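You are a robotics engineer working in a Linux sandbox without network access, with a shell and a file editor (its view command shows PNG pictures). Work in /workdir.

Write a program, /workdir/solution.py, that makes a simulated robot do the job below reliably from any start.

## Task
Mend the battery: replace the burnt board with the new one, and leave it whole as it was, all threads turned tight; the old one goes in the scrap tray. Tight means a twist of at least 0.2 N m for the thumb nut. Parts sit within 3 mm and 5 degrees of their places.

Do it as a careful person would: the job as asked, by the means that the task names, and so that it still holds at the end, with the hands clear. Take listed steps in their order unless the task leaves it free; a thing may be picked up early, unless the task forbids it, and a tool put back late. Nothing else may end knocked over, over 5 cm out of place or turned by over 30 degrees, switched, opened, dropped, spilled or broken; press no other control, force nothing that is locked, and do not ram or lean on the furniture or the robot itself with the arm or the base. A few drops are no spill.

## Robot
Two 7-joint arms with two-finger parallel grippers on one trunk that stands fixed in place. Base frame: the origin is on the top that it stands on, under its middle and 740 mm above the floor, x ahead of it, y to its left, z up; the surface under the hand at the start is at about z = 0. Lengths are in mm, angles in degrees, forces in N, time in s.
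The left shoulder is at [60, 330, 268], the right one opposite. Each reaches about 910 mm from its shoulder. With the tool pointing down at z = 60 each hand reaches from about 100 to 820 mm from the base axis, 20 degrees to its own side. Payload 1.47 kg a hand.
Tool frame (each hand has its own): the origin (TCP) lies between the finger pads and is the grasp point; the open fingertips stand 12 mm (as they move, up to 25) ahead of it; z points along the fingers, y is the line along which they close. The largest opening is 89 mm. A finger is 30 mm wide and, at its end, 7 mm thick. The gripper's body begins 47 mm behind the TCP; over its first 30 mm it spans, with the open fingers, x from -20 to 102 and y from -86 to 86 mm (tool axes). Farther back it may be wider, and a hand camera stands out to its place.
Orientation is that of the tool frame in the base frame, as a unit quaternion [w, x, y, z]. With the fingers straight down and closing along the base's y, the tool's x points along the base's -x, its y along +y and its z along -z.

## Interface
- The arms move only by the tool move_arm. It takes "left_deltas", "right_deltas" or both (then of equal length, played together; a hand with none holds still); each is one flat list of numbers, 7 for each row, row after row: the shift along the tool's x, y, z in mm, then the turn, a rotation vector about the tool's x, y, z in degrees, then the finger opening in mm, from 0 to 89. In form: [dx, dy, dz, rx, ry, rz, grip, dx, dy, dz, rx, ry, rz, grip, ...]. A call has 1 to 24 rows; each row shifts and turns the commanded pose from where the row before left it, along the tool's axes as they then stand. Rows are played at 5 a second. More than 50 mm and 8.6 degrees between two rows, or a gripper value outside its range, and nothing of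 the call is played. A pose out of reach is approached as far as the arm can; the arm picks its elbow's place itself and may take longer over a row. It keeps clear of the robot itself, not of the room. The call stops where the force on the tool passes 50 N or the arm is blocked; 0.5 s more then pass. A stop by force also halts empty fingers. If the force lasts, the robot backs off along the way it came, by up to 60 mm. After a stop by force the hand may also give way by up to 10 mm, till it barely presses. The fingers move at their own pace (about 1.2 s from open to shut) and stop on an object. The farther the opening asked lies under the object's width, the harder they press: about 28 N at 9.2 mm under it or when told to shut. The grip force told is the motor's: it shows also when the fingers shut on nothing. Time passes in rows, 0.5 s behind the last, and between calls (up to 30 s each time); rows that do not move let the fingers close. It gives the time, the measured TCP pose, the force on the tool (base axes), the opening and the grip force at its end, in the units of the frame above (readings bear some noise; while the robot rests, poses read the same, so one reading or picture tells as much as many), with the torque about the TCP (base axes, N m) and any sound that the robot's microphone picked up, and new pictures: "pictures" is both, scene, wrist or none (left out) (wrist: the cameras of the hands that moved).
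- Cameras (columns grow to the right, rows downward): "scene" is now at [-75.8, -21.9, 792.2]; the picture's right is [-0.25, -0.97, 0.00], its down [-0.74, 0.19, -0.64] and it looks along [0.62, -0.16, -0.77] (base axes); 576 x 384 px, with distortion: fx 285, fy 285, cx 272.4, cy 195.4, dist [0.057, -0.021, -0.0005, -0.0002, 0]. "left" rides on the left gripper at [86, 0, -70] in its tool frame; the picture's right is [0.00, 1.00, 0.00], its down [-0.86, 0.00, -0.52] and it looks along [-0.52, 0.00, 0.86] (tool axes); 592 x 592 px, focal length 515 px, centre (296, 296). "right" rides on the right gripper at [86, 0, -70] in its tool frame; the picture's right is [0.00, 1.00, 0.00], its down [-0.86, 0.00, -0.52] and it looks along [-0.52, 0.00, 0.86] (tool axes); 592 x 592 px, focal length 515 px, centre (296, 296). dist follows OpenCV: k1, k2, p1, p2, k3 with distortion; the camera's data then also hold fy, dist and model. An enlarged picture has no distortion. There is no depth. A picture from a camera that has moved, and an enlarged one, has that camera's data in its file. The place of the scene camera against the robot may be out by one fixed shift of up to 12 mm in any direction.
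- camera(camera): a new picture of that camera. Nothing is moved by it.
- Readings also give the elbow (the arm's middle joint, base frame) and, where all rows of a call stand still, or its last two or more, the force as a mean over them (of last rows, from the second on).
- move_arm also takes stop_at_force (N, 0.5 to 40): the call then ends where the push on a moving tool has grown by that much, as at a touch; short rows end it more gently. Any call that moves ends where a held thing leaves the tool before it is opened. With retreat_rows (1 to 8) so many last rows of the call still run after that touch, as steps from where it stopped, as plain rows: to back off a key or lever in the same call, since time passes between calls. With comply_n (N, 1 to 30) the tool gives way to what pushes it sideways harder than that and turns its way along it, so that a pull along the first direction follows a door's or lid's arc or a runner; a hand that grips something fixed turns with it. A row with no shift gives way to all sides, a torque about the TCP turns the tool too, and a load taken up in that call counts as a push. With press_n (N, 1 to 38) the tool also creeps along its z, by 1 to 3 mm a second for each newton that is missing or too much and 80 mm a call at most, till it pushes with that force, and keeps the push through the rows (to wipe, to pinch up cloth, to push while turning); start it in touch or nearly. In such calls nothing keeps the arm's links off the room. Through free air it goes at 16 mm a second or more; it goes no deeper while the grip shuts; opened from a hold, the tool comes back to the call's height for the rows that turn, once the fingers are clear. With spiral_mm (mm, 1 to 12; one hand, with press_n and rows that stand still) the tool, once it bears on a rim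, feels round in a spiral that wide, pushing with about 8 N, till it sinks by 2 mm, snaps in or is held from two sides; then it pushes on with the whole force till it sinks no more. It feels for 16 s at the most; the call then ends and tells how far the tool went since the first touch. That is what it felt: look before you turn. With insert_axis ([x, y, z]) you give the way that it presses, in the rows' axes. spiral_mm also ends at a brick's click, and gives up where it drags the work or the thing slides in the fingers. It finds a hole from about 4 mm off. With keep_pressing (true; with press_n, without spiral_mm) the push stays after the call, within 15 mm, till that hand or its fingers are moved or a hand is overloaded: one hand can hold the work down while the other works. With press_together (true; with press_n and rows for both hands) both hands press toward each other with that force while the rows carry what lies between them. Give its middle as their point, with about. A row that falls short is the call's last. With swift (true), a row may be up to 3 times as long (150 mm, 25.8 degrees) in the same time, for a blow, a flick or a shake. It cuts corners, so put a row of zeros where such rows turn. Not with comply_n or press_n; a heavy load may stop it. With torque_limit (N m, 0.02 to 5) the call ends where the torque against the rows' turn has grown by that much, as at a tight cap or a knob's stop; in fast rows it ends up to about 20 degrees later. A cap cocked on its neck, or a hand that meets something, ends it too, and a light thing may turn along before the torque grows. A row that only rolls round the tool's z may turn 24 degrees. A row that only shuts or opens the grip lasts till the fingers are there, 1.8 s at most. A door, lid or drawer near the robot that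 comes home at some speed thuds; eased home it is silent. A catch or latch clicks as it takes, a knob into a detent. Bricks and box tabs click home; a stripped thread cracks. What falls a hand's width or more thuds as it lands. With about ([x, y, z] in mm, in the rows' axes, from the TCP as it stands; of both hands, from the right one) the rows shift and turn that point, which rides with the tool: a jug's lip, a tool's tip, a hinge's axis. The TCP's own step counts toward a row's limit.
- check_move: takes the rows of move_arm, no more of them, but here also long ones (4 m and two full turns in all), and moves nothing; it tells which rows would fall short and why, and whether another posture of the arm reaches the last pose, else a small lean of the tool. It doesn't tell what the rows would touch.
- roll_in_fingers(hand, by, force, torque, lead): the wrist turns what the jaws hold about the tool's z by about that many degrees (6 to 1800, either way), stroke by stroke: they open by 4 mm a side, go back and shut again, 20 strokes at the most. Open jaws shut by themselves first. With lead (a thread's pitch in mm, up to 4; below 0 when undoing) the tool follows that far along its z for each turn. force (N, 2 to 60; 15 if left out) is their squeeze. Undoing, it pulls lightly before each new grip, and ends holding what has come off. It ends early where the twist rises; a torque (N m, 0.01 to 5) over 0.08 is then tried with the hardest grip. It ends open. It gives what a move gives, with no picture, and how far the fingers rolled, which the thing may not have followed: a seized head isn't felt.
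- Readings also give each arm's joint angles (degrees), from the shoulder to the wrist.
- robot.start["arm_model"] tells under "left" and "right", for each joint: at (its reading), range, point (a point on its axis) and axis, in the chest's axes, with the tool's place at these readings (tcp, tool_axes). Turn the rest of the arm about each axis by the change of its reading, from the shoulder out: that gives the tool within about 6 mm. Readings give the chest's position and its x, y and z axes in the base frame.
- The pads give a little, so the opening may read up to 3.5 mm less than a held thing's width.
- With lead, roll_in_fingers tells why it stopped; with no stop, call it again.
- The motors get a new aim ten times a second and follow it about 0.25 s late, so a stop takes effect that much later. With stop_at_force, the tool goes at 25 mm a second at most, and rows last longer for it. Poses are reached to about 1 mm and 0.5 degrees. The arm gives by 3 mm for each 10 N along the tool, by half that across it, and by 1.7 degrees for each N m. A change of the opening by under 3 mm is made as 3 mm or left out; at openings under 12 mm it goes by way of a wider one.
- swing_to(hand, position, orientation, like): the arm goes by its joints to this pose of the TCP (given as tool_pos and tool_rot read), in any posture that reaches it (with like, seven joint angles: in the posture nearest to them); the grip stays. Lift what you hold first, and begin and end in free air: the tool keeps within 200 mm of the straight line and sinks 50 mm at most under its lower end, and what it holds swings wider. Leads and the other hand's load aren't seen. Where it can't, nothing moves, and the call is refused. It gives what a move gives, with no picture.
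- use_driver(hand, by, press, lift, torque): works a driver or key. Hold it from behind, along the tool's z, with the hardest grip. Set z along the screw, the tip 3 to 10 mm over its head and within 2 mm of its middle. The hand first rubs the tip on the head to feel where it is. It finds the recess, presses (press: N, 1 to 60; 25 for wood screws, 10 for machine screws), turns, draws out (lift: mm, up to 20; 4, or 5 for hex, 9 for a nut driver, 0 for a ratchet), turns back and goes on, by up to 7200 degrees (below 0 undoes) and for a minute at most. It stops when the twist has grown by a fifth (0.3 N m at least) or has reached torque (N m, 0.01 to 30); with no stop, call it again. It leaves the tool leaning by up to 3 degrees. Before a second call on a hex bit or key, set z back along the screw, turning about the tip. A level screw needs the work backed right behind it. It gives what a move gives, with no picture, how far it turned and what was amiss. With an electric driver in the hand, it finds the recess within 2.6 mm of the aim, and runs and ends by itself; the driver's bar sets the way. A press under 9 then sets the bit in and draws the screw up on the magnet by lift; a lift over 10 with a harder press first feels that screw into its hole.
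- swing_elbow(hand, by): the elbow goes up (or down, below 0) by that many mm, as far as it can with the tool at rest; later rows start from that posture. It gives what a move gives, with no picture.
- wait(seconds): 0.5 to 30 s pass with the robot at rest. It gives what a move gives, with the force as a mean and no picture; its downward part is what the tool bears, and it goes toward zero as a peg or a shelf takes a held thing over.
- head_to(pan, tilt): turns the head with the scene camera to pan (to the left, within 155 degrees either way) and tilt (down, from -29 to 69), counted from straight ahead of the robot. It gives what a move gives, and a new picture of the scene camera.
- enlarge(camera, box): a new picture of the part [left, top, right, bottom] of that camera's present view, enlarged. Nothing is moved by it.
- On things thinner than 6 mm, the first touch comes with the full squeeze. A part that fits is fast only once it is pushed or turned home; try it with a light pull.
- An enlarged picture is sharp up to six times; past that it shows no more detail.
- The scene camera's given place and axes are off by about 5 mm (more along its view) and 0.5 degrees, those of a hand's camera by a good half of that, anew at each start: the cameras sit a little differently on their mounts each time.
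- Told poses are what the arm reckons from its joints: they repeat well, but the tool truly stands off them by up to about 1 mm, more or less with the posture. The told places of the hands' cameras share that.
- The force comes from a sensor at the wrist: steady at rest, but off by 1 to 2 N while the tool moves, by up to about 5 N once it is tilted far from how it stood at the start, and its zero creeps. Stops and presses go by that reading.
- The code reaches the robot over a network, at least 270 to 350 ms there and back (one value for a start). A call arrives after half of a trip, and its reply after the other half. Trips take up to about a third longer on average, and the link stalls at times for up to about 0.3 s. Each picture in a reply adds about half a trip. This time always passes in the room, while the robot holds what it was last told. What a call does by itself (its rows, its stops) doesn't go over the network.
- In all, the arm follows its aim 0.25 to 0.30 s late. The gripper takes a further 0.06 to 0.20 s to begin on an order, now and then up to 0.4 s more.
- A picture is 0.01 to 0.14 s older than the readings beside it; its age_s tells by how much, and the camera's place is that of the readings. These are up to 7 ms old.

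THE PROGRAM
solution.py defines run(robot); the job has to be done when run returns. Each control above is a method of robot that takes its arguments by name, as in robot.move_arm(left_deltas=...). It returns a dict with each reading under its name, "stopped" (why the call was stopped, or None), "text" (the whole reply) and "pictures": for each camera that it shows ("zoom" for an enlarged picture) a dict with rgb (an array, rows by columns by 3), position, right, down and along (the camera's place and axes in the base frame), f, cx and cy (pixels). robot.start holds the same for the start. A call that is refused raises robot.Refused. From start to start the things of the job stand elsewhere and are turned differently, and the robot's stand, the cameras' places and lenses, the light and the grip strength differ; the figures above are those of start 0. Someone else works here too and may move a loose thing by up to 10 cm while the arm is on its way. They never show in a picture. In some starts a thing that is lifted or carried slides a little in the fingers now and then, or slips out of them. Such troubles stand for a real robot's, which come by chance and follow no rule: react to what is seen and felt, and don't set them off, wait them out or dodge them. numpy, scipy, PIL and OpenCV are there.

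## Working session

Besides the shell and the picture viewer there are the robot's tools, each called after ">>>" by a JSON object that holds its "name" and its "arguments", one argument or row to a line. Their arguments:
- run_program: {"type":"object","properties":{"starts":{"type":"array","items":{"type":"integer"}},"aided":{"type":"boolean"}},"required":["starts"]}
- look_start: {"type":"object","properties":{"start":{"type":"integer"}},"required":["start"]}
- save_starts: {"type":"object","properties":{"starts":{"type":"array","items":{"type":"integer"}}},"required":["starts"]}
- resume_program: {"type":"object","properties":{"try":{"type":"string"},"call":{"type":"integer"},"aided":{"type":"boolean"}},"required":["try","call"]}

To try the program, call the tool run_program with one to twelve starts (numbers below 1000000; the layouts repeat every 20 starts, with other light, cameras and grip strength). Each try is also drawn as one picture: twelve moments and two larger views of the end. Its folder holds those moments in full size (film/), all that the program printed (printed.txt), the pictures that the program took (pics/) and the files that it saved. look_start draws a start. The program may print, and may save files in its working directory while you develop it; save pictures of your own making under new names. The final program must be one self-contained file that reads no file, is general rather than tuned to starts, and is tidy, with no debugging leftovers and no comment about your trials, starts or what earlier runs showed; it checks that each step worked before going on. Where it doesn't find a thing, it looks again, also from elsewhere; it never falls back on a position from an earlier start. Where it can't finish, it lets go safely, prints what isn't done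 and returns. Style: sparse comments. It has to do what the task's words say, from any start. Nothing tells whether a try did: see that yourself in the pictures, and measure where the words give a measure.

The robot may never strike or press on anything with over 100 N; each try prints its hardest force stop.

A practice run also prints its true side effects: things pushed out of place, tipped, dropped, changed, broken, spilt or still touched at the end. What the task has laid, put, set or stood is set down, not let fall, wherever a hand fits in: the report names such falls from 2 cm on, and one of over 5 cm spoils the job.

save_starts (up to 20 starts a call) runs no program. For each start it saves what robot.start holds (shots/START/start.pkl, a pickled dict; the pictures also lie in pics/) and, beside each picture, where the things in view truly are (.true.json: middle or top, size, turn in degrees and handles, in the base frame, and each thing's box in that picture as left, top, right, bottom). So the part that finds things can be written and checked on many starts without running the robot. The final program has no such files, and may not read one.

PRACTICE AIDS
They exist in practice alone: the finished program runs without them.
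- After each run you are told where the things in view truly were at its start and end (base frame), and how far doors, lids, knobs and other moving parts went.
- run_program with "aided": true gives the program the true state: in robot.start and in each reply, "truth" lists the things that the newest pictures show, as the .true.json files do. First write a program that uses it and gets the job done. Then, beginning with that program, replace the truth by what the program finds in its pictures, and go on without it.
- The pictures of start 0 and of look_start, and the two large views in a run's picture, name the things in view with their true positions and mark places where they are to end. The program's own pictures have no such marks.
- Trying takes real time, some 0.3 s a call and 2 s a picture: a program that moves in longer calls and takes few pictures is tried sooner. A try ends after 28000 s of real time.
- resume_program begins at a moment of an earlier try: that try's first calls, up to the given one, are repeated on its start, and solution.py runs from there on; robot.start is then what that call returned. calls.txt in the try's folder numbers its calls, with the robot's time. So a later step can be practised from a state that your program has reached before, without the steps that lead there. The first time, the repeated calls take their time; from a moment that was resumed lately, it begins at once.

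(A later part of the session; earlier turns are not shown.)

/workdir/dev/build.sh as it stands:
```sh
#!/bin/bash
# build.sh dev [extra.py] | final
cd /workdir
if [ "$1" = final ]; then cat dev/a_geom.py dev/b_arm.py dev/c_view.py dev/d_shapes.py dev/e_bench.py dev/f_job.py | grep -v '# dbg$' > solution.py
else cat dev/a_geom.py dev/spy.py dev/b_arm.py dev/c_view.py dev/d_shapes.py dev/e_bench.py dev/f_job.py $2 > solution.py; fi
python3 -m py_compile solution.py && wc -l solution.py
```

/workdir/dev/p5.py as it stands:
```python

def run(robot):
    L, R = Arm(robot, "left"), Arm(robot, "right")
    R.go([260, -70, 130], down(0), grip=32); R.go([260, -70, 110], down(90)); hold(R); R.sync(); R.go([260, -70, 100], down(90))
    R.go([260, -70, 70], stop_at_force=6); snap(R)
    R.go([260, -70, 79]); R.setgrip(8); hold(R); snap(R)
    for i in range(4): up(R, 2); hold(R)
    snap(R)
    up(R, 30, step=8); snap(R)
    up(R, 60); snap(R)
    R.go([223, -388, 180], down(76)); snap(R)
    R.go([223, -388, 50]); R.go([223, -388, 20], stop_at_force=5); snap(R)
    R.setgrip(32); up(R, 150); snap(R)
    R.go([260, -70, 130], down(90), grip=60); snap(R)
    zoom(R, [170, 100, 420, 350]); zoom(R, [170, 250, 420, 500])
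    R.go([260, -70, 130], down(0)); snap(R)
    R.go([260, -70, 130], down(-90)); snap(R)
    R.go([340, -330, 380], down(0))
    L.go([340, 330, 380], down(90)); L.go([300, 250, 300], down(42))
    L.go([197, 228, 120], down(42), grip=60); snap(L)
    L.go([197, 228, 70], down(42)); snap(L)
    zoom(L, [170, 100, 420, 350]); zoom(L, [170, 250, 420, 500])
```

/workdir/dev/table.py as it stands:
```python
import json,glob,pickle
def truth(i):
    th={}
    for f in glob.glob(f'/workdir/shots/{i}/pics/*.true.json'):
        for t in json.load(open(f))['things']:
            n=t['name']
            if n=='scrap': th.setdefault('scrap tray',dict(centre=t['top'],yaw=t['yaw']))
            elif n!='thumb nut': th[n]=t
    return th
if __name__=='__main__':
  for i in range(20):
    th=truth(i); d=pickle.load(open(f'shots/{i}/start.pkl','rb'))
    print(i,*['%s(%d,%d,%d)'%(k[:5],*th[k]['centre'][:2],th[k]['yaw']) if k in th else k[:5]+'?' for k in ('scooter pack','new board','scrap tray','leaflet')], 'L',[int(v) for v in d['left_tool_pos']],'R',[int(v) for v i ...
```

```bash
cd /workdir; cat dev/f_job.py
```

```text
# ---------------------------------------------------------------- handling

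HOVER, LIFT = 70.0, 55.0
TRIES = 8
LOOSE, LEVEL = (6, 6, 4, 4, 4, 6), (3, 3, 0.3, 0.1, 0.1, 3)
IN_FINGERS = (4, 1, 3, 1, 5, 1)  # along and about the axes of the tool
RELAY_COST = 4.0
NUDGES = [np.zeros(3)] + [radius * np.array([np.cos(angle), np.sin(angle), 0]) for radius in (1.4, 2.7)
                          for angle in np.radians((0, 180, 60, 240, 120, 300))]
Way = namedtuple("Way", "cost arm grip goal goals")
by_cost = itemgetter(0)


class Handler:
    """Finds, takes, carries and sets down the loose things."""

    def __init__(self, robot):
        self.robot = robot
        self.arms = [Arm(robot, "left"), Arm(robot, "right")]
        self.bench = Bench(self.arms)
        self.main = self.parked = None

    # ---- moving

    def routes(self, arm, goal):
        return self.bench.routes(arm, arm.aim, arm.present_roll(), goal, arm.held, arm.grip)

    def route(self, arm, goal, onward=()):
        for stations in itertools.islice(self.routes(arm, goal), 0, 8, 2):
            if arm.can_follow(stations + list(onward)):
                return stations
        return None

    def travel(self, arm, goal, onward=()):
        stations = self.route(arm, goal, onward)
        if stations:
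            arm.follow(stations)
        return bool(stations)

    def use(self, arm):
        """Take the other arm out of this one's way."""
        idle, bench = self.arms[arm is self.arms[0]], self.bench
        if idle is self.parked:
            return
        busy = [apply(t.pose, t.hull) for t in (bench.pack, bench.tray, bench.new) if t.pose is not None]
        places = []
        for bearing in np.radians(np.arange(-60, 41, 10)) * idle.sign:
            p = np.array([*idle.shoulder[:2] + 290 * np.array([np.cos(bearing), np.sin(bearing)]), 470])
            distance = min(350, norm(np.vstack(busy)[:, :2] - p[:2]).min())
            places.append((max(0, 200 - bench.to_back(p)) * 10 - distance + 0.1 * norm(p - idle.aim[:3, 3]), p))
        for _, p in sorted(places, key=by_cost):
            if self.travel(idle, idle.posed(p, np.clip(idle.present_roll(), -120, 120))):
                self.parked = idle
                return
        raise Trouble(f"the {idle.side} arm can't be taken out of the way")

    # ---- looking

    def overview(self, point):
        x, y = point[:2]
        reply = self.robot.head_to(pan=float(np.degrees(np.arctan2(y, x + 90))),
                                   tilt=float(min(68, np.degrees(np.arctan2(780, np.hypot(x + 90, y))))))
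        return View(reply["pictures"]["scene"])

    def look_round(self, arm):
        """Pictures to all sides from above where the hand is."""
        p, views = at_height(arm.aim, max(arm.aim[2, 3], 370))[:3, 3], []
        for roll in np.array((135, 45, -45, -135)) * np.sign(arm.present_roll() or 1):
            if arm.can_follow([arm.posed(p, arm.present_roll()), arm.posed(p, roll)]):
                arm.follow(arm.sweep(arm.aim, arm.present_roll(), arm.posed(p, roll), 0))
                views.append(self.past_load(arm, arm.look()))
        return views

    def past_load(self, arm, view):
        return view.behind(apply(arm.held.pose, arm.held.hull)) if arm.held else view

    def without_twins(self, thing, view):
        for other in self.bench.things:
            if other is not thing and other.pose is not None and other.grips is thing.grips and thing.grips:
                view = view.behind(apply(other.pose, other.hull))
        return view

    def sight(self, thing, view, radius=45, levels=None):
        """Measure a thing near its last place in a hand camera's view. Returns whether it was seen."""
        views, found = [self.without_twins(thing, view)], []
        for z in levels or [thing.pose[2, 3]]:
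            T, like = search(thing.shape, views, thing.pose[:2, 3], radius, z, max(2.5, radius / 60))
            if like < 0.25:
                continue
            T, agree = fit(thing.shape, views, T, LOOSE, (16, 10, 6, 4, 3))
            level = self.bench.level_under(T) if thing.grips else 0.0
            log("   sight", thing.name, z, "like %.2f" % like, show(T), "%.2f" % agree)  # dbg
            if tilt_of(T) < 3 and abs(T[2, 3] - level) < 4.5:
                T, agree = fit(thing.shape, views, flat(*T[:2, 3], level, yaw_of(T)), LEVEL)
            found.append((min(agree, likeness(thing.shape, views, T) + 0.25), T))
        quality, T = max(found, key=lambda f: f[0], default=(0, None))
        log("   seen", thing.name, "%.2f" % quality, T is not None and show(T))  # dbg
        if quality > 0.55:
            thing.adopt(T)
        return quality > 0.55

    def spot(self, thing, views):
        """Place a thing roughly, anywhere on the bench. Returns whether it was seen."""
        views = [self.without_twins(thing, view) for view in views]
        step = min(8.0, max(4.0, thing.half[1] / 6))
        T, like = max((search(thing.shape, some, (420, 0), 640, 0.0, step)
                       for some in [views] + [[view] for view in views[:-1] if thing.shape.rims]),
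                      key=lambda f: f[1])
        log("   spot", thing.name, "%.2f" % like, show(T))  # dbg
        if like > 0.55:
            thing.adopt(T)
        return like > 0.55

    def find(self, thing):
        """Look for a thing that has been moved or has fallen: from above, then from everywhere."""
        arm = self.arms[self.parked is self.arms[0]]
        levels = [0.0] + [BOARD_SEAT, HATCH_TOP] * bool(thing.grips)
        if not arm.held:
            arm.opening = WIDE
        arm.follow([raised(arm.aim, 40)])
        last = thing.pose[:3, 3]
        for z, turn in ((260, 0), (260, 120), (260, -120), (380, 0)):
            roll = np.clip(wrap(arm.present_roll() + turn), -140, 140)
            if not self.travel(arm, arm.posed([*last[:2], z], roll)) and turn:
                continue
            if self.sight(thing, self.past_load(arm, arm.look()), 220, levels):
                return
        if self.spot(thing, [self.overview(last)]):
            return
        views = [view for hand in self.arms for view in self.look_round(hand)]
        if not self.spot(thing, views + [self.overview(last)]):
            raise Missing(thing)

    def check_pack(self, view, shape=PACK):
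        T, agree = fit(shape, [view], self.bench.pack.pose, (0.7, 0.7, 0.2, 0.05, 0.05, 0.3), (7, 4, 3))
        log("   pack", show(T), "%.2f" % agree)  # dbg
        if agree > 0.6:
            self.bench.pack.pose = flat(*T[:3, 3], yaw_of(T))

    def check_grip(self, arm, view):
        """Measure how the held thing sits in the fingers."""
        thing, view = arm.held, copy.copy(view)
        view.gap = max(view.gap, 2 * thing.half[1] + 10) if not thing.shape.symmetry else view.gap
        frame = flat(0, 0, 0, yaw_of(arm.grip.pose))
        rims = [rim._replace(points=apply(inv(frame), rim.points), normals=apply(inv(frame), rim.normals))
                for rim in thing.held_shape.rims]
        found = []
        for slide in ((0, 0, 0), (4, 0, 0), (-4, 0, 0), (0, 0, -4), (0, -8, 0), (0, 8, 0)):
            start = arm.tool @ pose((slide[0], 0, -slide[2])) @ inv(arm.grip.pose) @ frame @ pose(turn=(0, slide[1], 0))
            found.append(fit(Shape(0, [], rims), [view], start, IN_FINGERS, (16, 10, 6, 4, 3)))
            if found[-1][1] > 0.75:
                break
        T, agree = max(found, key=lambda f: f[1])
        log("   in hand", thing.name, (inv(frame) @ arm.grip.pose @ inv(arm.tool) @ T)[:3, 3], turn_of(inv(frame) @ arm.grip.pose @ inv(arm.tool) @ T), "%.2f" % agree, len(found))  # dbg
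        if agree > 0.5:
            thing.pose = T @ inv(frame)
            arm.grip = arm.grip._replace(pose=inv(thing.pose) @ arm.tool)

    # ---- planning

    def effort(self, arm, thing, grip, place):
        T = place @ grip.pose
        strain = self.bench.strain(arm, T, thing)
        return strain if np.isinf(strain) else max(strain, self.bench.strain(arm, backed(T, HOVER), thing))

    def ranked(self, arm, thing, grip, goals, keep):
        """The goals that are easiest with this grip, as (cost, goal)."""
        best = []
        for goal in sorted(goals, key=by_cost):
            if len(best) == keep and goal.cost >= best[-1][0]:
                break
            cost = goal.cost + self.effort(arm, thing, grip, goal.pose)
            if np.isfinite(cost):
                best = sorted(best + [(cost, goal)], key=by_cost)[:keep]
        return best

    def holds(self, thing, goals):
        """Arms and grips fit for these goals: only the main hand works in the pack, and upright."""
        exact = goals[0].base is self.bench.pack
        return [(grip.cost + 2 * (arm is not self.main), arm, grip) for arm in self.arms for grip in thing.grips
                if not exact or (arm is self.main and grip.cost == 0)]

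    def ways(self, thing, goals):
        in_pack = self.bench.pack.distance(thing.pose[:3, 3]) < 0
        ways = []
        for cost, arm, grip in self.holds(thing, goals) if goals else ():
            cost += self.effort(arm, thing, grip, thing.pose)
            if np.isfinite(cost) and (arm is self.main or not in_pack):
                ways += [Way(cost + more, arm, grip, goal, goals)
                         for more, goal in self.ranked(arm, thing, grip, goals, 2)]
        return sorted(ways, key=by_cost)

    def stopovers(self, thing, goals):
        """Spots on the mat from which a new grip brings the thing to one of the goals."""
        ends = sorted(((cost + more, arm, grip) for cost, arm, grip in self.holds(thing, goals)
                       for more, _ in self.ranked(arm, thing, grip, goals, 1)), key=by_cost)[:4]
        spots = [spot._replace(cost=spot.cost + RELAY_COST + min(
            (cost + self.effort(arm, thing, grip, spot.pose) for cost, arm, grip in ends), default=np.inf))
            for spot in self.bench.spots(thing)]
        return sorted((spot for spot in spots if np.isfinite(spot.cost)), key=by_cost)[:80]

    def approach(self, thing, goals):
        """Choose a way that the arm can follow to its end, and go above the thing."""
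        ways = self.ways(thing, goals)
        if goals[0].base and not (ways and ways[0].cost < RELAY_COST and self.start_on(thing, ways[0])):
            ways = sorted(ways + self.ways(thing, self.stopovers(thing, goals)), key=by_cost)
        elif goals[0].base:
            return ways[0]
        for arm in dict.fromkeys(way.arm for way in ways):
            for way in [way for way in ways if way.arm is arm][:30]:
                if self.start_on(thing, way):
                    return way
        raise Trouble(f"no hand can bring the {thing.name} to its place")

    def start_on(self, thing, way):
        arm, first, last = way.arm, thing.pose @ way.grip.pose, way.goal.pose @ way.grip.pose
        log("   way", thing.name, arm.side, "%.1f" % way.cost, "grip %.0f/%.0f" % (yaw_of(way.grip.pose), tilt_of(way.grip.pose)), show(way.goal.pose), "rolls %.0f %.0f stretch %.0f %.0f" % (arm.roll(first), arm.roll(last), arm.stretch(first), arm.stretch(last)))  # dbg
        carried = next(self.bench.routes(arm, raised(first, LIFT), arm.roll(first), backed(last, HOVER),
                                         thing, way.grip), None)
        if carried is None:
            return False
        self.use(arm)
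        arm.opening = 60.0
        return self.travel(arm, backed(first, HOVER), [first] + carried + [last])

    # ---- taking and setting down

    def opening_for(self, thing, grip):
        return grip.width + (7 if thing.pose[2, 3] > 20 and thing.half[2] == 8 else 14)

    def take(self, thing, goals):
        for _ in range(TRIES):
            way = self.approach(thing, goals)
            arm, grip, expected = way.arm, way.grip, thing.pose
            if not self.sight(thing, arm.look()):
                raise Missing(thing)
            shift, turn = apart(expected, thing.pose)
            if shift < 15 and turn < 8:
                break
        T = thing.pose @ grip.pose
        arm.opening = self.opening_for(thing, grip)
        arm.follow([backed(T, 36)])
        blocked = arm.feel(T, 4, 8)
        if not blocked:
            arm.fingers(max(0, grip.width - 12))
        if blocked or abs(arm.gap - grip.width) > 2.5:
            arm.fingers(self.opening_for(thing, grip))
            arm.follow([backed(arm.aim, HOVER)])
            raise Missing(thing)
        arm.held, arm.grip = thing, grip
        if arm.feel(raised(T, 20), 4, 12):
            arm.feel(T)
            self.let_go(arm)
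            raise Missing(thing)
        arm.follow([raised(T, LIFT)])
        return way

    def let_go(self, arm):
        thing, arm.held = arm.held, None
        arm.fingers(self.opening_for(thing, arm.grip))
        arm.follow([backed(arm.aim, HOVER)])

    def bring_over(self, arm, goals):
        """Carry the held thing above the easiest goal, and measure both there."""
        thing, bench = arm.held, self.bench
        for _ in range(TRIES):
            for _, goal in self.ranked(arm, thing, arm.grip, goals, 12):
                T = goal.pose @ arm.grip.pose
                if self.travel(arm, backed(T, HOVER), [T]):
                    break
            else:
                return None
            view, expected = arm.look(), goal.pose
            self.check_grip(arm, view)
            view = self.past_load(arm, view)
            if goal.base is bench.pack:
                self.check_pack(view, OPEN_PACK if thing is bench.new else PACK)
            elif goal.base and not self.sight(goal.base, view):
                self.find(goal.base)
                continue
            elif not goal.base and bench.occupied(thing, goal.pose, view):
                goals = [other for other in goals if apart(other.pose, goal.pose)[0] > 50]
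                continue
            if apart(expected, goal.pose)[0] < 20:
                return goal
        return None

    def put(self, arm, goals):
        """Set the held thing down at a goal. Returns whether it is seen to lie there."""
        thing, goal = arm.held, self.bring_over(arm, goals)
        if goal is None:
            return False
        exact = goal.base is self.bench.pack
        for shift in NUDGES[:7 if exact else 1]:
            T = goal.pose @ pose(shift) @ arm.grip.pose
            arm.follow([raised(T, 30 if goal.base else 12)])
            arm.feel(raised(T, -3))
            height = thing.pose[2, 3] - goal.pose[2, 3]
            log("   put", thing.name, shift, "height %.2f" % height)  # dbg
            if height < (2.0 if exact else 5.0):
                break
            arm.follow([raised(T, 30)])
            self.check_grip(arm, arm.look())
        else:
            arm.follow([raised(arm.aim, 40)])
            self.bench.block(goal.pose)
            return False
        self.let_go(arm)
        arm.fingers(60.0)
        view = arm.look()
        if not self.sight(thing, view):
            raise Missing(thing)
        if exact:
            self.check_pack(view, OPEN_PACK if thing is self.bench.new else PACK)
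        shift, turn = apart(goal.pose, thing.pose)
        return shift < 2.2 and turn < 2.5 if exact else shift < 15

    def carry(self, thing, goals=None, setter=None):
        """Bring a thing to one of the goals, or else aside, whatever happens to it on the way."""
        for _ in range(TRIES):
            try:
                final = goals or self.bench.spots(thing)
                arm, targets = next((arm for arm in self.arms if arm.held is thing), None), final
                if not arm:
                    way = self.take(thing, final)
                    arm, targets = way.arm, way.goals
                if targets is not final:
                    self.put(arm, targets)
                elif (setter or self.put)(arm, targets):
                    return
                if arm.held and goals:
                    self.put(arm, self.bench.spots(thing))
            except Missing as missing:
                log("   MISSING", missing.thing.name)  # dbg
                self.find(missing.thing)
        raise Trouble(f"the {thing.name} doesn't stay in the fingers or doesn't go to its place")


# ---------------------------------------------------------------- the job

NUT_GRIP_Z = HATCH_TOP + 2.5 + TIP
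NUT_OPEN, NUT_SHUT = 36.0, 13.0
THREAD_START = 77.0  # height of a nut that has sunk onto its stud
PITCH = 1.0
TIGHT = 0.225


class Job(Handler):
    def __init__(self, robot):
        super().__init__(robot)
        self.seat = flat(BAY_X, 0, BOARD_SEAT, 0)
        self.lid = flat(BAY_X, 0, PACK_TOP, 0)
        self.rolls = {}

    def steps(self):
        bench = self.bench
        nuts = list(zip(bench.nuts, STUDS_X))
        return [
            ("find the things", self.survey),
            ("measure the pack", self.measure_pack),
            *[("take off a thumb nut", partial(self.remove_nut, *nut)) for nut in nuts],
            ("take off the hatch", partial(self.carry, bench.hatch)),
            ("put the burnt board in the scrap tray", self.scrap_board),
            ("fit the new board", partial(self.carry, bench.new, [Goal(0, bench.pack, self.seat)])),
            ("fit the hatch", partial(self.carry, bench.hatch, [Goal(0, bench.pack, self.lid)])),
            *[("screw a thumb nut on tight", partial(self.fit_nut, *nut)) for nut in nuts],
            ("check the closed pack", self.inspect),
        ]

    def scrap_goals(self):
        return [Goal(abs(turn) / 15, self.bench.tray, flat(0, 0, TRAY_FLOOR, end + turn))
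                for end in (0, 180) for turn in (0, -20, 20)]

    def survey(self):
        bench, start = self.bench, self.robot.start["pictures"]
        views = [View(start[arm.side], arm) for arm in self.arms] + [View(start["scene"]), self.overview((380, 0))]
        for arm in self.arms:
            arm.follow([at_height(arm.aim, max(arm.aim[2, 3], 370))])
        sought = [bench.pack, bench.leaflet, bench.tray, bench.new]
        for arm in [None] + self.arms:
            if arm:
                views += self.look_round(arm) + [self.overview((380, 150 * arm.sign))]
            sought = [thing for thing in sought if not self.spot(thing, views)]
            if not sought:
                break
        else:
            raise Missing(sought[0])
        bench.map(views)
        log("   back", bench.back)  # dbg
        self.lay_out_pack()
        self.main = min(self.arms, key=self.burden)

    def lay_out_pack(self):
        bench = self.bench
        bench.hatch.pose, bench.old.pose = bench.pack.pose @ self.lid, bench.pack.pose @ self.seat
        for nut, x in zip(bench.nuts, STUDS_X):
            nut.pose = bench.pack.pose @ flat(x, 0, HATCH_TOP, 0)

    def burden(self, arm):
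        """How hard the job is with this arm as the main one."""
        bench, self.main = self.bench, arm
        burden = sum(2 * bench.strain(arm, arm.posed([*nut.pose[:2, 3], NUT_GRIP_Z], 0)) for nut in bench.nuts)
        for thing, goals in ((bench.old, self.scrap_goals()), (bench.new, [Goal(0, bench.pack, self.seat)])):
            burden += min([way.cost for way in self.ways(thing, goals)] + [2 * RELAY_COST])
        log("   burden", arm.side, burden)  # dbg
        return burden

    def measure_pack(self):
        """Find the pack's pose and the hand camera's true mounting from views all round."""
        arm, pack, views = self.main, self.bench.pack, []
        self.use(arm)
        arm.opening = WIDE
        side = np.sign(arm.present_roll() or 1)
        for x, z, roll in ((10, 290, 110), (-50, 180, 105), (110, 180, 35), (-30, 180, -35), (90, 180, -105),
                           (30, 220, -70), (30, 220, 0), (30, 220, 70)):
            if len(views) < 5 and self.travel(arm, arm.posed(apply(pack.pose, (x, 0, z)), roll * side)):
                views.append(arm.look())
        if len(views) < 3:
            raise Trouble("the hand doesn't get over the pack")
        T, _ = search(CLOSED_PACK, views[:1], pack.pose[:2, 3], 60, 0.0, 2.5)
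        T, _ = fit(CLOSED_PACK, views[:1], T, (8, 8, 4, 1, 1, 3), (16, 10, 6))
        T, agree = fit(CLOSED_PACK, views, flat(*T[:2, 3], 0, yaw_of(T)), (8, 8, 0.3, 0.05, 0.05, 3),
                       (30, 20, 12, 7, 4, 3), (4, 4, 4, 0.7, 0.7, 0.7))
        log("   calibrated", show(T), "%.2f" % agree, arm.mount[:3, 3], turn_of(arm.mount))  # dbg
        if agree < 0.6:
            raise Trouble("the pack doesn't look as it should")
        pack.pose = flat(*T[:3, 3], yaw_of(T))
        self.lay_out_pack()
        self.bench.map(views)

    def scrap_board(self):
        self.carry(self.bench.old, self.scrap_goals())

    # ---- thumb nuts

    def over_stud(self, x, z, roll):
        return self.main.posed(apply(self.bench.pack.pose, (x, 0, z)), roll)

    def choose_rolls(self, x):
        """Go above a stud and choose the widest stroke that the wrist can make there."""
        arm = self.main
        for low, rows in ((-120, 10), (-150, 10), (-90, 10), (-95, 8), (-145, 6), (0, 6), (-70, 6), (-140, 4), (45, 4)):
            rolls = low + ROLL_STEP * np.arange(rows + 1)
            stroke = [self.over_stud(x, NUT_GRIP_Z, roll) for roll in rolls[::-1]]
            if (min(self.bench.room(apply(T, HAND)) for T in stroke) > 15
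                    and self.travel(arm, raised(stroke[0], HOVER), stroke)):
                self.rolls[x] = rolls
                return rolls
        raise Trouble("there is no room to turn a thumb nut")

    def grasp_nut(self, x, roll):
        arm = self.main
        arm.opening = NUT_OPEN
        arm.follow([self.over_stud(x, NUT_GRIP_Z + 22, roll)])
        if arm.feel(self.over_stud(x, NUT_GRIP_Z, roll), 4, 8):
            raise Trouble("the fingers don't get round a thumb nut")

    def held_fast(self, T, zero):
        """Whether the thread holds the gripped nut back when the hand is drawn up from T."""
        self.main.play([raised(T, 2.6)] * 3)
        return self.main.force[2] - zero < -2.5

    def unscrew(self, nut, x):
        arm = self.main
        self.use(arm)
        rolls = self.choose_rolls(x)
        self.check_pack(arm.look(), CLOSED_PACK._replace(rims=PACK.rims + shifted(NUT.rims, (x, 0, HATCH_TOP))))
        self.grasp_nut(x, rolls[-1])
        lead, zero, z = PITCH * np.ptp(rolls) / 360, arm.force[2], NUT_GRIP_Z
        for stroke in range(int(14 * PITCH / lead)):
            poses = [self.over_stud(x, z, roll) for roll in rolls]
            back = poses[:1] + poses if stroke else []
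            openings = [arm.opening] + [NUT_OPEN] * len(poses) if stroke else []
            openings += [NUT_SHUT if stroke > 1 else 0.0] * (len(poses) + 1)
            stopped = arm.play(back + poses[::-1] + [raised(poses[0], 2.6)], openings)
            if stopped or abs(arm.gap - NUT_GRIPS[0].width) > 2.5:
                raise Trouble("a thumb nut can't be turned")
            z = min(z + lead, NUT_GRIP_Z + 6.5)
            if arm.force[2] - zero > -2.5 and not arm.feel(raised(arm.aim, 8), 2, 5):
                arm.held, arm.grip = nut, NUT_GRIPS[0]
                nut.pose = arm.tool @ inv(arm.grip.pose)
                return
        raise Trouble("a thumb nut doesn't come off")

    def remove_nut(self, nut, x):
        self.unscrew(nut, x)
        self.carry(nut)

    def fit_nut(self, nut, x):
        goals = [Goal(0, self.bench.pack, flat(x, 0, THREAD_START, yaw)) for yaw in range(0, 360, 30)]
        self.carry(nut, goals, partial(self.screw_on, x))

    def start_thread(self, x, arm):
        """Set the held nut on its stud and turn it until the thread holds it."""
        nut, pack, rolls = arm.held, self.bench.pack, self.rolls[x]
        yaw = yaw_of(self.over_stud(x, NUT_GRIP_Z, rolls[0])) - yaw_of(arm.grip.pose) - yaw_of(pack.pose)
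        goal = self.bring_over(arm, [Goal(0, pack, flat(x, 0, THREAD_START, yaw))])
        if goal is None:
            return False
        for count, shift in enumerate(NUDGES[:1] + NUDGES):
            place = goal.pose @ pose(turn=(0, 0, yaw_of(arm.grip.pose))) @ pose(shift, (0, 0, -yaw_of(arm.grip.pose)))
            arm.follow([raised(place @ arm.grip.pose, 9)])
            if count < 2 or count % 3 == 0:
                self.check_grip(arm, arm.look())
                arm.follow([raised(place @ arm.grip.pose, 7)])
            zero = arm.force[2]
            arm.feel(raised(place @ arm.grip.pose, -2), 1.0)
            height = nut.pose[2, 3] - pack.pose[2, 3]
            log("   nut", shift, "height %.2f" % height)  # dbg
            if height < THREAD_START + 1.5:
                place = at_height(place, nut.pose[2, 3] - 0.8)
                helix = [place @ flat(0, 0, -PITCH * turn / 360, -turn) @ arm.grip.pose
                         for turn in np.arange(0, np.ptp(rolls), 8.2)]
                if not arm.play(helix, torque_limit=0.15) and self.held_fast(helix[-1], zero):
                    arm.play(helix[-1:])
                    return True
                arm.play(line(arm.aim, raised(arm.aim, 1)))
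                arm.follow([raised(T, 2) for T in helix[::-3] if wrap(arm.roll(T) - rolls[0] - 180) <= wrap(arm.present_roll() - rolls[0] - 180)] + [raised(helix[0], 2)])
        arm.follow([raised(arm.aim, 50)])
        return False

    def screw_on(self, x, arm, goals):
        nut, rolls = arm.held, self.rolls[x]
        if not self.start_thread(x, arm):
            return False
        arm.held = None
        arm.fingers(NUT_OPEN)
        lead, z = PITCH * np.ptp(rolls) / 360, NUT_GRIP_Z + 4.5
        arm.follow([self.over_stud(x, z, rolls[-1])])
        for stroke in range(int(10 * PITCH / lead)):
            poses = [self.over_stud(x, z, roll) for roll in rolls]
            arm.play(poses[::-1] + poses[:1], [NUT_OPEN] * len(poses) + [NUT_SHUT])
            if abs(arm.gap - NUT_GRIPS[0].width) > 2.5:
                arm.fingers(NUT_OPEN)
                arm.follow([raised(arm.aim, HOVER)])
                raise Missing(nut)
            if arm.play(poses[1:], torque_limit=0.15):
                break
            z = max(z - lead, NUT_GRIP_Z)
        log("   strokes", stroke + 2, "turns", (stroke + 2) * lead)  # dbg
        self.tighten(x)
        arm.follow([raised(arm.aim, 45)])
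        nut.pose = self.bench.pack.pose @ flat(x, 0, HATCH_TOP, 0)
        if not self.seated(nut, arm.look()):
            raise Trouble("a thumb nut is tight but doesn't sit on the hatch")
        return True

    def tighten(self, x):
        """Turn on in small steps with the hardest grip until the wrist feels the twist that is asked."""
        arm, rolls = self.main, self.rolls[x]
        for _ in range(5):
            arm.fingers(NUT_OPEN)
            first = np.clip(arm.present_roll() - 20, rolls[0], rolls[-1] - 60)
            arm.follow([self.over_stud(x, NUT_GRIP_Z, first)])
            zero, twists = arm.twist, []
            arm.fingers(0.0)
            for roll in first + np.arange(4, 60, 4):
                arm.play([self.over_stud(x, NUT_GRIP_Z, roll)])
                twists.append(arm.twist - zero)
            arm.fingers(NUT_OPEN)
            log("   twists", np.array(twists))  # dbg
            if max(twists) >= TIGHT:
                return
        raise Trouble("a thumb nut doesn't get tight")

    def seated(self, nut, view):
        T, agree = fit(NUT, [view], nut.pose, (0.2, 0.2, 4, 0.2, 0.2, 0.01), (16, 10, 6, 3))
        log("   seated", (inv(nut.pose) @ T)[:3, 3], "%.2f" % agree)  # dbg
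        return agree > 0.4 and apart(nut.pose, T)[0] < 2.5

    def inspect(self):
        arm, pack = self.main, self.bench.pack
        arm.opening = WIDE
        if self.travel(arm, arm.posed(apply(pack.pose, (BAY_X, 0, 290)), np.clip(arm.present_roll(), -110, 110))):
            _, agree = fit(CLOSED_PACK, [arm.look()], pack.pose, LEVEL)
            log("   closed", "%.2f" % agree)  # dbg
            if agree < 0.5:
                raise Trouble("the pack doesn't look whole")

    def withdraw(self):
        """Set down whatever is held and take the hands clear."""
        for arm in self.arms:
            with contextlib.suppress(Trouble, self.robot.Refused):
                if arm.held and not self.put(arm, self.bench.spots(arm.held)) and arm.held:
                    arm.feel(at_height(arm.aim, 20), 3)
                    self.let_go(arm)
            with contextlib.suppress(Trouble, self.robot.Refused):
                if not arm.held:
                    arm.fingers(max(arm.gap + 7, arm.opening) if arm.gap < 80 else WIDE)
                    arm.follow([at_height(arm.aim, max(arm.aim[2, 3], 250))])


def run(robot):
    robot = Spy(robot)  # dbg
    job = Job(robot)
    steps = job.steps()
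    for done, (name, step) in enumerate(steps):
        log("==", name)  # dbg
        try:
            step()
        except (Trouble, robot.Refused) as trouble:
            log(traceback.format_exc())  # dbg
            print(f"Stopped: {trouble}. Not done: " + "; ".join(name for name, _ in steps[done:]) + ".")
            break
    else:
        print("The new board is in, the pack is closed with both nuts tight, and the burnt board is in the tray.")
    job.withdraw()
```

```bash
cd /workdir; cat dev/spy.py dev/fake.py dev/show.sh; python3 dev/table.py
```

```text
_log = open("log.txt", "w")
np.set_printoptions(precision=2, suppress=True, linewidth=250)
def log(*a): _log.write(" ".join(str(x) for x in a) + "\n"); _log.flush()
import traceback
def show(T): return "(%.1f %.1f %.1f|%.1f %.1f)" % (*T[:3, 3], yaw_of(T), tilt_of(T))
class Spy:
    def __init__(s, robot):
        s._r = robot; s.start = robot.start; s.Refused = robot.Refused; s.n = 0; s.truth = robot.start.get("truth", []); s.last = None
    def __getattr__(s, name):
        def call(**k):
            s.n += 1
            try: r = getattr(s._r, name)(**k)
            except s.Refused as e: log("#%d %s REFUSED %s" % (s.n, name, str(e)[:200])); raise
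            s.truth = r.get("truth", s.truth)
            side = "left" if ("left_deltas" in k or k.get("hand") == "left" or k.get("camera") == "left") else "right"
            opts = {a: b for a, b in k.items() if "deltas" not in a and a != "hand"}
            extra = " / ".join(l for l in r["text"].split("\n") if not l.startswith(("left_", "right_", "chest", "head pan", "clock", "left joints", "right joints", "stops so far")))
            extra = extra.replace("; the commanded pose now lies on the row's line, as far along as the tool got", "").replace("the force on the tool changed by as much as was asked", "TOUCH")
            t = ""
            if side + "_tool_pos" in r and name != "camera":
                w, x, y, z = r[side + "_tool_rot"]; R = Rotation.from_quat([x, y, z, w]).as_matrix()
                d = k.get(side + "_deltas", [])
                t = "t%.0f n%d g%s p%s yaw%.1f tilt%.1f q%s F%s Mz%.2f gap%.1f/%.0f" % (r["clock"], len(d) // 7, d[-1] if d else "", r[side + "_tool_pos"], np.degrees(np.arctan2(R[1, 0], R[0, 0])), tilt_of(R), [int(v) for v in r[side + "_joint angles"]], r[side + "_force"], r[side + "_moment"][2], r[side + "_finger_gap"], r[side + "_grip_force"])
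            if name == "check_move": log("#%d check %s %s" % (s.n, side[0].upper(), "ok" if "fall short" not in r["text"] else extra[:330])); return r
            log("#%d %s %s %s %s %s" % (s.n, name[:5], side[0].upper(), opts or "", t.replace(", ", ","), extra[:260]))
            cur = {str((x["name"][:7], x["centre"], x["yaw"], x["tilt"])).replace(" ", "").replace(".0", "").replace("'", "") for x in s.truth if "centre" in x}
            if s.last is not None and cur - s.last: log("      T", *sorted(cur - s.last))
            s.last = cur if s.last is None else cur | {c for c in s.last if c[:8] not in {d[:8] for d in cur}}
            return r
        return call
"""kinematic stand-in robot to shake out code errors offline (start pictures only)"""
import sys,pickle,os,time
os.chdir('/workdir/tmp'); exec(compile(open('/workdir/solution.py').read(),'/workdir/solution.py','exec'))
sys.path.insert(0,'/workdir/dev'); from table import truth
for i in map(int,sys.argv[1:]):
    class R:
        start=pickle.load(open(f'/workdir/shots/{i}/start.pkl','rb')); Refused=KeyError
    log=lambda *a: None
    j=Job(R); b=j.bench; th=truth(i); t0=time.time()
    th.setdefault('new board',dict(centre=(230,520),yaw=20)); th.setdefault('scrap tray',dict(centre=(250,-420),yaw=-90)); th.setdefault('leaflet',dict(centre=(730,205),yaw=0))
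    for t,n in ((b.pack,'scooter pack'),(b.tray,'scrap tray'),(b.new,'new board'),(b.leaflet,'leaflet')): t.pose=flat(*th[n]['centre'][:2],0,th[n]['yaw'])
    p=R.start['pictures']; b.map([View(p[a.side],a) for a in j.arms]+[View(p['scene'])]); j.lay_out_pack()
    bs=[j.burden(a) for a in j.arms]; j.main=j.arms[int(np.argmin(bs))]
    print('S%d back %.0f'%(i,b.back),np.array(bs),j.main.side)
    def rep(thing,goals):
        w=j.ways(thing,goals)
        if goals[0].base and not (w and w[0].cost<RELAY_COST): w=sorted(w+j.ways(thing,j.stopovers(thing,goals)),key=by_cost)
        if not w: print('    NO WAY',thing.name); return
        w=w[0]; a=w.arm; f=thing.pose@w.grip.pose; l=w.goal.pose@w.grip.pose
        r=next(b.routes(a,raised(f,LIFT),a.roll(f),backed(l,HOVER),thing,w.grip),None)
        if thing in (b.old,b.new) or not r: print('    ',thing.name,a.side,'%.1f'%w.cost,'grip %.0f/%.0f'%(yaw_of(w.grip.pose),tilt_of(w.grip.pose)),show(w.goal.pose),'roll %.0f %.0f stretch %.0f %.0f'%(a.roll(f),a.roll(l),a.stretch(f),a.stretch(l)),'z',r and int(r[1][2,3]),'' if w.goals is goals else 'RELAY')
        thing.pose=w.goal.pose
        if w.goals is not goals: rep(thing,goals)
    for t in b.nuts+[b.hatch]: rep(t,b.spots(t))
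    print('     aside',*[(inv(b.pack.pose)@t.pose)[:2,3].round() for t in b.nuts+[b.hatch]])
    rep(b.old,j.scrap_goals()); rep(b.new,[Goal(0,b.pack,j.seat)]); rep(b.hatch,[Goal(0,b.pack,j.lid)])
    print('     %.1fs'%(time.time()-t0))
#!/bin/bash
# show.sh log from to : compact view, truth appended to the call's line
sed -E 's/ q\[[^]]*\]//; s/ tilt0\.[0-9]//; s/move_ //; s/\(right hand\)|\(left hand\)//' $1 | awk -v a=$2 -v b=$3 '/^#/{n=substr($1,2)+0} n>=a&&n<=b{ if ($1=="T") printf " %s", $0; else printf "\n%s", $0 }' | tr -s ' ' | cut -c1-${4:-200}
0 scoot(540,-40,0) new b(386,-210,16) scrap(873,-109,27) leafl(661,206,-16) L [383, 75, 374] R [340, -193, 338] -141 -138
1 scoot(160,10,-90) new b(249,224,-23) scrap(226,-312,-69) leafl(458,0,-83) L [380, 92, 331] R [381, -260, 337] -143 -139
2 scoot(260,-40,-90) new b(170,247,87) scrap(327,-346,-123) leafl(555,-210,-84) L [317, 40, 376] R [439, -340, 272] -133 -154
3 scoot(260,-40,-90) new b(197,228,42) scrap(223,-388,-104) leafl(554,-131,-102) L [381, 88, 342] R [461, -312, 270] -140 -155
4 scoot(260,10,-90) new b(43,207,-151) scrap(268,-262,-79) leafl(565,-12,-78) L [450, 106, 279] R [423, -185, 270] -150 -139
5 scoot(540,-40,0) new b(282,-103,54) scrap(875,-126,-29) leafl(679,201,17) L [453, 88, 270] R [352, -170, 368] -149 -138
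6 scoot(560,40,180) new b(835,110,108) scrap(250,99,-146) leafl(604,-224,-160) L [460, 297, 290] R [370, -129, 329] -153 -149
7 scoot(260,-90,-90) new b(197,135,133) scrap(214,-356,-96) leafl(509,-139,-82) L [389, -43, 284] R [445, -493, 352] -131 148
8 scoot(260,-40,-90) new b(276,194,-26) scrap(252,-303,-108) leafl(518,-229,-79) L [378, 100, 303] R [332, -206, 369] -141 -137
9 scoot(540,-40,0) new b(242,-164,-152) scrap(806,-163,32) leafl? L [377, 101, 339] R [390, -247, 342] -142 -139
10 scoot(540,-40,0) new b(271,-40,-142) scrap(872,-102,-4) leafl(563,204,14) L [359, 154, 322] R [427, -177, 284] -144 -139
11 scoot(260,260,-90) new b? scrap(164,-11,-116) leafl(512,282,-92) L [407, 517, 312] R [384, 71, 344] 148 -128
12 scoot(260,-40,-90) new b(49,136,-108) scrap(204,-313,-110) leafl(532,-201,-85) L [385, 65, 301] R [255, -679, 300] -140 111
13 scoot(260,60,-90) new b(241,285,-114) scrap(272,-278,-69) leafl(512,-76,-81) L [359, 153, 370] R [371, -124, 351] -139 -139
14 scoot(260,60,-90) new b(186,286,72) scrap(250,-250,-82) leafl(515,-17,-105) L [349, 177, 342] R [370, -127, 347] -138 -138
15 scoot(260,-40,-90) new b(157,210,-151) scrap(260,-329,-99) leafl(544,-130,-84) L [387, 59, 326] R [388, -250, 311] -140 -138
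16 scoot(540,-40,0) new b(467,-246,-161) scrap(832,-117,-21) leafl(682,213,-21) L [373, 119, 359] R [323, -220, 371] -144 -137
17 scoot(260,-140,-90) new b(204,217,25) scrap? leafl(453,-125,-96) L [462, -17, 286] R [421, -482, 278] -137 144
18 scoot(260,160,-90) new b(224,428,-143) scrap(152,-72,-86) leafl(506,106,-91) L [346, 380, 334] R [463, 7, 308] 154 -138
19 scoot(260,60,-90) new b(246,323,-79) scrap(262,-259,-123) leafl(527,44,-94) L [384, 258, 287] R [382, -84, 317] -133 -141
```

View /workdir/start0/pics/000_scene.png

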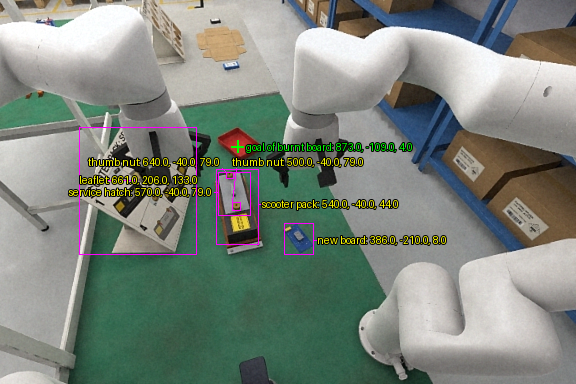

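```bash
cd /workdir; dev/build.sh dev
```

```text
1311 solution.py
```

>>> {"name": "run_program", "arguments": {
  "starts": [3],
  "aided": true
}}

```text
start 3: the program crashed; ended at 19 s after 8 calls; force stops 0; side effects: none; picture: runs/013_start3/film.png
truly, at the start (base frame, mm): new board middle [197.0, 228.0, 8.0], turned 42.0 degrees; service hatch middle [260.0, -70.0, 79.0], turned -90.0 degrees; thumb nut middle [260.0, 0.0, 79.0], turned -90.0 degrees; thumb nut middle [260.0, -140.0, 79.0], turned -90.0 degrees; scrap top [223.0, -388.0, 4.0], turned -104.0 degrees; leaflet middle [554.0, -131.0, 133.0], turned -102.0 degrees; scooter pack middle [260.0, -40.0, 44.0], turned -90.0 degrees; scrap tray middle [223.0, -388.0, 15.0], turned -104.0 degrees
truly, at the end (base frame, mm): new board middle [197.0, 228.0, 8.0], turned 42.0 degrees; service hatch middle [260.0, -70.0, 79.0], turned -90.0 degrees; thumb nut middle [260.0, 0.0, 79.0], turned -90.0 degrees; thumb nut middle [260.0, -140.0, 79.0], turned -90.0 degrees; scrap top [223.0, -388.0, 4.0], turned -104.0 degrees; scooter pack middle [260.0, -40.0, 44.0], turned -90.0 degrees; leaflet middle [554.0, -131.0, 133.0], turned -102.0 degrees; scrap tray middle [223.0, -388.0, 15.0], turned -104.0 degrees
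Traceback (most recent call last):
  File "solution.py", line 1304, in run
    step()
    ~~~~^^
  File "solution.py", line 1121, in measure_pack
    views.append(arm.look())
                 ~~~~~~~~^^
  File "solution.py", line 189, in look
    self.read(reply)
    ~~~~~~~~~^^^^^^^
  File "solution.py", line 174, in read
    w, x, y, z = reply[self.side + "_tool_rot"]
                 ~~~~~^^^^^^^^^^^^^^^^^^^^^^^^^
KeyError: 'right_tool_rot'
```

```bash
cd /workdir; cat runs/013_start3/log.txt | cut -c1-260; cat runs/013_start3/calls.txt
```

```text
== find the things
#1 head_ R {'pan': 0.0, 'tilt': 58.9283419391537} t2 n0 g p[461.9,-312.0,270.1] yaw180.0 tilt0.0 q[70,-29,-56,123,-25,75,-155] F[0.1,0.0,0.0] Mz0.00 gap88.9/0 
#2 move_ L  t3 n2 g89.0 p[381.6,88.5,370.0] yaw180.0 tilt0.1 q[47,-14,-9,108,-2,85,-141] F[-0.2,0.4,-0.1] Mz0.00 gap88.9/0 
#3 move_ R  t5 n4 g89.0 p[461.9,-311.8,370.7] yaw180.0 tilt0.0 q[71,-27,-52,107,-21,90,-157] F[0.0,-0.2,0.1] Mz0.00 gap88.9/0 
   spot pack 0.97 (252.0 -56.0 0.0|-89.9 0.0)
   spot leaflet 0.90 (556.0 -144.0 0.0|-100.5 0.0)
   spot scrap tray 0.69 (220.0 -400.0 0.0|76.4 0.0)
   spot new board 0.87 (190.3 212.3 0.0|38.2 0.0)
   back 467.1001068319571
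   burden left 12.228311834347675
   burden right 9.523635923783889
== measure the pack
#4 check L ok
#5 move_ L  t14 n18 g89.0 p[282.1,516.6,469.3] yaw-79.9 tilt0.2 q[11,-36,-28,102,-17,109,-97] F[0.1,-0.1,0.2] Mz-0.01 gap88.9/0 
#6 check R ok
#7 move_ R  t18 n14 g89.0 p[251.7,-66.4,289.9] yaw164.0 tilt0.1 q[73,-31,-15,134,-8,76,-102] F[0.0,-0.3,0.2] Mz0.00 gap88.9/0 
#8 camer R {'camera': 'right'}  taken
1 1.8 s head_to
2 3.2 s move_arm
3 4.9 s move_arm
4 9.8 s check_move
5 14.2 s move_arm
6 14.6 s check_move
7 18.2 s move_arm
8 18.5 s camera
```

```bash
cd /workdir; grep -n "pictures" dev/lib0.py dev/p*.py | head -20; grep -h "wrist" runs/010_start3/log.txt | head -5 | cut -c1-250
```

```text
dev/lib0.py:40:            if i + 24 < len(rows): kk.pop("pictures", None)
dev/p1.py:7:    R.go([260, -140, 300], down(0), pictures="both")
dev/p1.py:9:    R.go([260, -140, 300], down(-90), pictures="wrist")
dev/p1.py:10:    R.go([260, -140, 160], down(-90), pictures="wrist")
dev/p1.py:11:    R.go([260, -140, 160], down(-90), grip=40, pictures="wrist")
dev/p1.py:15:    R.go([260, -140, 110], down(-90), pictures="wrist")
dev/p1.py:16:    R.go([260, -140, 70], down(-90), stop_at_force=5, pictures="both")
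```

```bash
cd /workdir; sed -n 1,82p dev/lib0.py; grep -n "camera\|pictures" dev/p5.py dev/p6.py dev/p7.py | head; ls runs/010_start3/pics | head -5; cat runs/010_start3/pics/$(ls runs/010_start3/pics | grep json | tail -1)
```

```text
import numpy as np, pickle
from scipy.spatial.transform import Rotation as Rot
np.set_printoptions(precision=2, suppress=True, linewidth=200)

def down(yaw, lean=0.0, toward=0.0):
    c, s = np.cos(np.radians(yaw)), np.sin(np.radians(yaw))
    R = np.array([[c, s, 0], [s, -c, 0], [0, 0, -1.0]])
    t = np.radians(toward)
    return Rot.from_rotvec(np.radians(lean) * np.array([np.sin(t), -np.cos(t), 0])).as_matrix() @ R

class Arm:
    def __init__(s, robot, side):
        s.robot, s.side = robot, side
        s.grip = 89.0
        s.take(robot.start); s.sync(); s.grip = s.gap
    def sync(s): s.cp, s.cR = s.p.copy(), s.R.copy()
    def take(s, r):
        s.r = r
        s.p = np.array(r[s.side + "_tool_pos"], float)
        q = r[s.side + "_tool_rot"]
        s.R = Rot.from_quat([q[1], q[2], q[3], q[0]]).as_matrix()
        s.q = np.array(r[s.side + "_joint angles"])
        s.f = np.array(r[s.side + "_force"]); s.m = np.array(r[s.side + "_moment"])
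        s.gap = r[s.side + "_finger_gap"]; s.gf = r[s.side + "_grip_force"]
        return r
    def yaw(s): return np.degrees(np.arctan2(s.R[1,0], s.R[0,0]))
    def rows(s, p, R, step=40., ang=8.0, grip=None, via=None):
        if grip is not None: s.grip = grip
        p0, R0 = s.cp, s.cR
        rv = Rot.from_matrix(R0.T @ R).as_rotvec()
        n = int(max(1, np.ceil(np.linalg.norm(p - p0) / step), np.ceil(np.degrees(np.linalg.norm(rv)) / ang)))
        out = []; Rp = R0
        for i in range(n):
            out.append(list(Rp.T @ (p - p0) / n) + list(np.degrees(rv) / n) + [s.grip])
            Rp = Rp @ Rot.from_rotvec(rv / n).as_matrix()
        return out
    def play(s, rows, **k):
        for i in range(0, len(rows), 24):
            kk = dict(k)
            if i + 24 < len(rows): kk.pop("pictures", None)
            r = s.take(s.robot.move_arm(**{s.side + "_deltas": [float(v) for row in rows[i:i+24] for v in row]}, **kk))
            for row in rows[i:i+24]:
                s.cp = s.cp + s.cR @ np.array(row[:3], float); s.cR = s.cR @ Rot.from_rotvec(np.radians(row[3:6])).as_matrix()
            b = brief(r)
            if b and not b.startswith(s.side + " joints allow") or " / " in b: print("   >>", b)
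            if r["stopped"] or "press_n" in k: s.sync(); break
        return r
    def go(s, p=None, R=None, step=40., grip=None, **k):
        p = s.cp if p is None else np.array(p, float); R = s.cR if R is None else R
        r = s.play(s.rows(p, R, step=step, grip=grip), **k)
        s.say("go err %s %.2f" % (s.p - p, np.degrees(Rot.from_matrix(s.R.T @ R).magnitude())))
        return r
    def say(s, t=""):
        print(s.side, t, "| p", s.p, "yaw %.1f" % s.yaw(), "q", s.q, "F", s.f, "M", s.m, "gap", s.gap, s.gf, "t", s.r["clock"])
    def setgrip(s, g, **k):
        s.grip = g
        r = s.play([[0,0,0,0,0,0,g]], **k); s.say("grip %s" % g); return r
def truth(r, name): return [t for t in r.get("truth", []) if t["name"] == name]
def ptruth(r):
    for t in r.get("truth", []):
        if t["name"] not in ("leaflet","scrap","scrap tray","scooter pack"): print("   T", t["name"], t.get("centre"), t.get("size"), t.get("yaw"), t.get("tilt"), {k:v for k,v in t.items() if k not in ("name","centre","size","yaw","tilt","box")})
def brief(r):
    return " / ".join(l for l in r["text"].split("\n") if not l.startswith(("left_", "right_", "chest", "head pan", "clock")))
def roll(A, **k):
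    r = A.take(A.robot.roll_in_fingers(hand=A.side, **k)); A.sync(); A.grip = A.gap; A.say("roll %s" % k); print("    ", brief(r)); return r
def snap(A):
    r = A.robot.camera(camera=A.side); ptruth(r); return r

def spin(A, deg, step=20, **k):
    n = int(np.ceil(abs(deg) / step))
    r = A.play([[0,0,0,0,0,deg/n,A.grip]] * n, **k); A.say("spin %s" % deg); return r
def up(A, dz, **k): return A.go(A.cp + [0,0,dz], **k)
def hold(A, n=2, **k):
    r = A.play([[0,0,0,0,0,0,A.grip]] * n, **k); A.say("hold"); return r
def nuts(r):
    print("      nuts", [(t["centre"], t["yaw"], t["tilt"]) for t in truth(r, "thumb nut")])
import builtins
_log = open("log.txt", "w")
def print(*a, **k): builtins.print(*a, file=_log, flush=True)
def ptruth(r):
    print("   T", [(t["name"][:9], t.get("centre"), t.get("yaw"), t.get("tilt"), t.get("foot_top_z")) for t in r.get("truth", []) if t["name"] not in ("leaflet","scrap","scrap tray","scooter pack")])
def zoom(A, box): return A.robot.enlarge(camera=A.side, box=box)
dev/p7.py:10:    def cam(A): robot.camera(camera=A.side)
000_left.json
000_left.png
000_right.json
000_right.png
000_scene.json
{"position": [190.9, -89.4, 181.1], "right": [0.5983, 0.8013, 0.0042], "down": [0.683, -0.5128, 0.5201], "along": [0.4188, -0.3084, -0.8541], "f": 515.4, "cx": 296.0, "cy": 296.0, "age_s": 0.033}
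```

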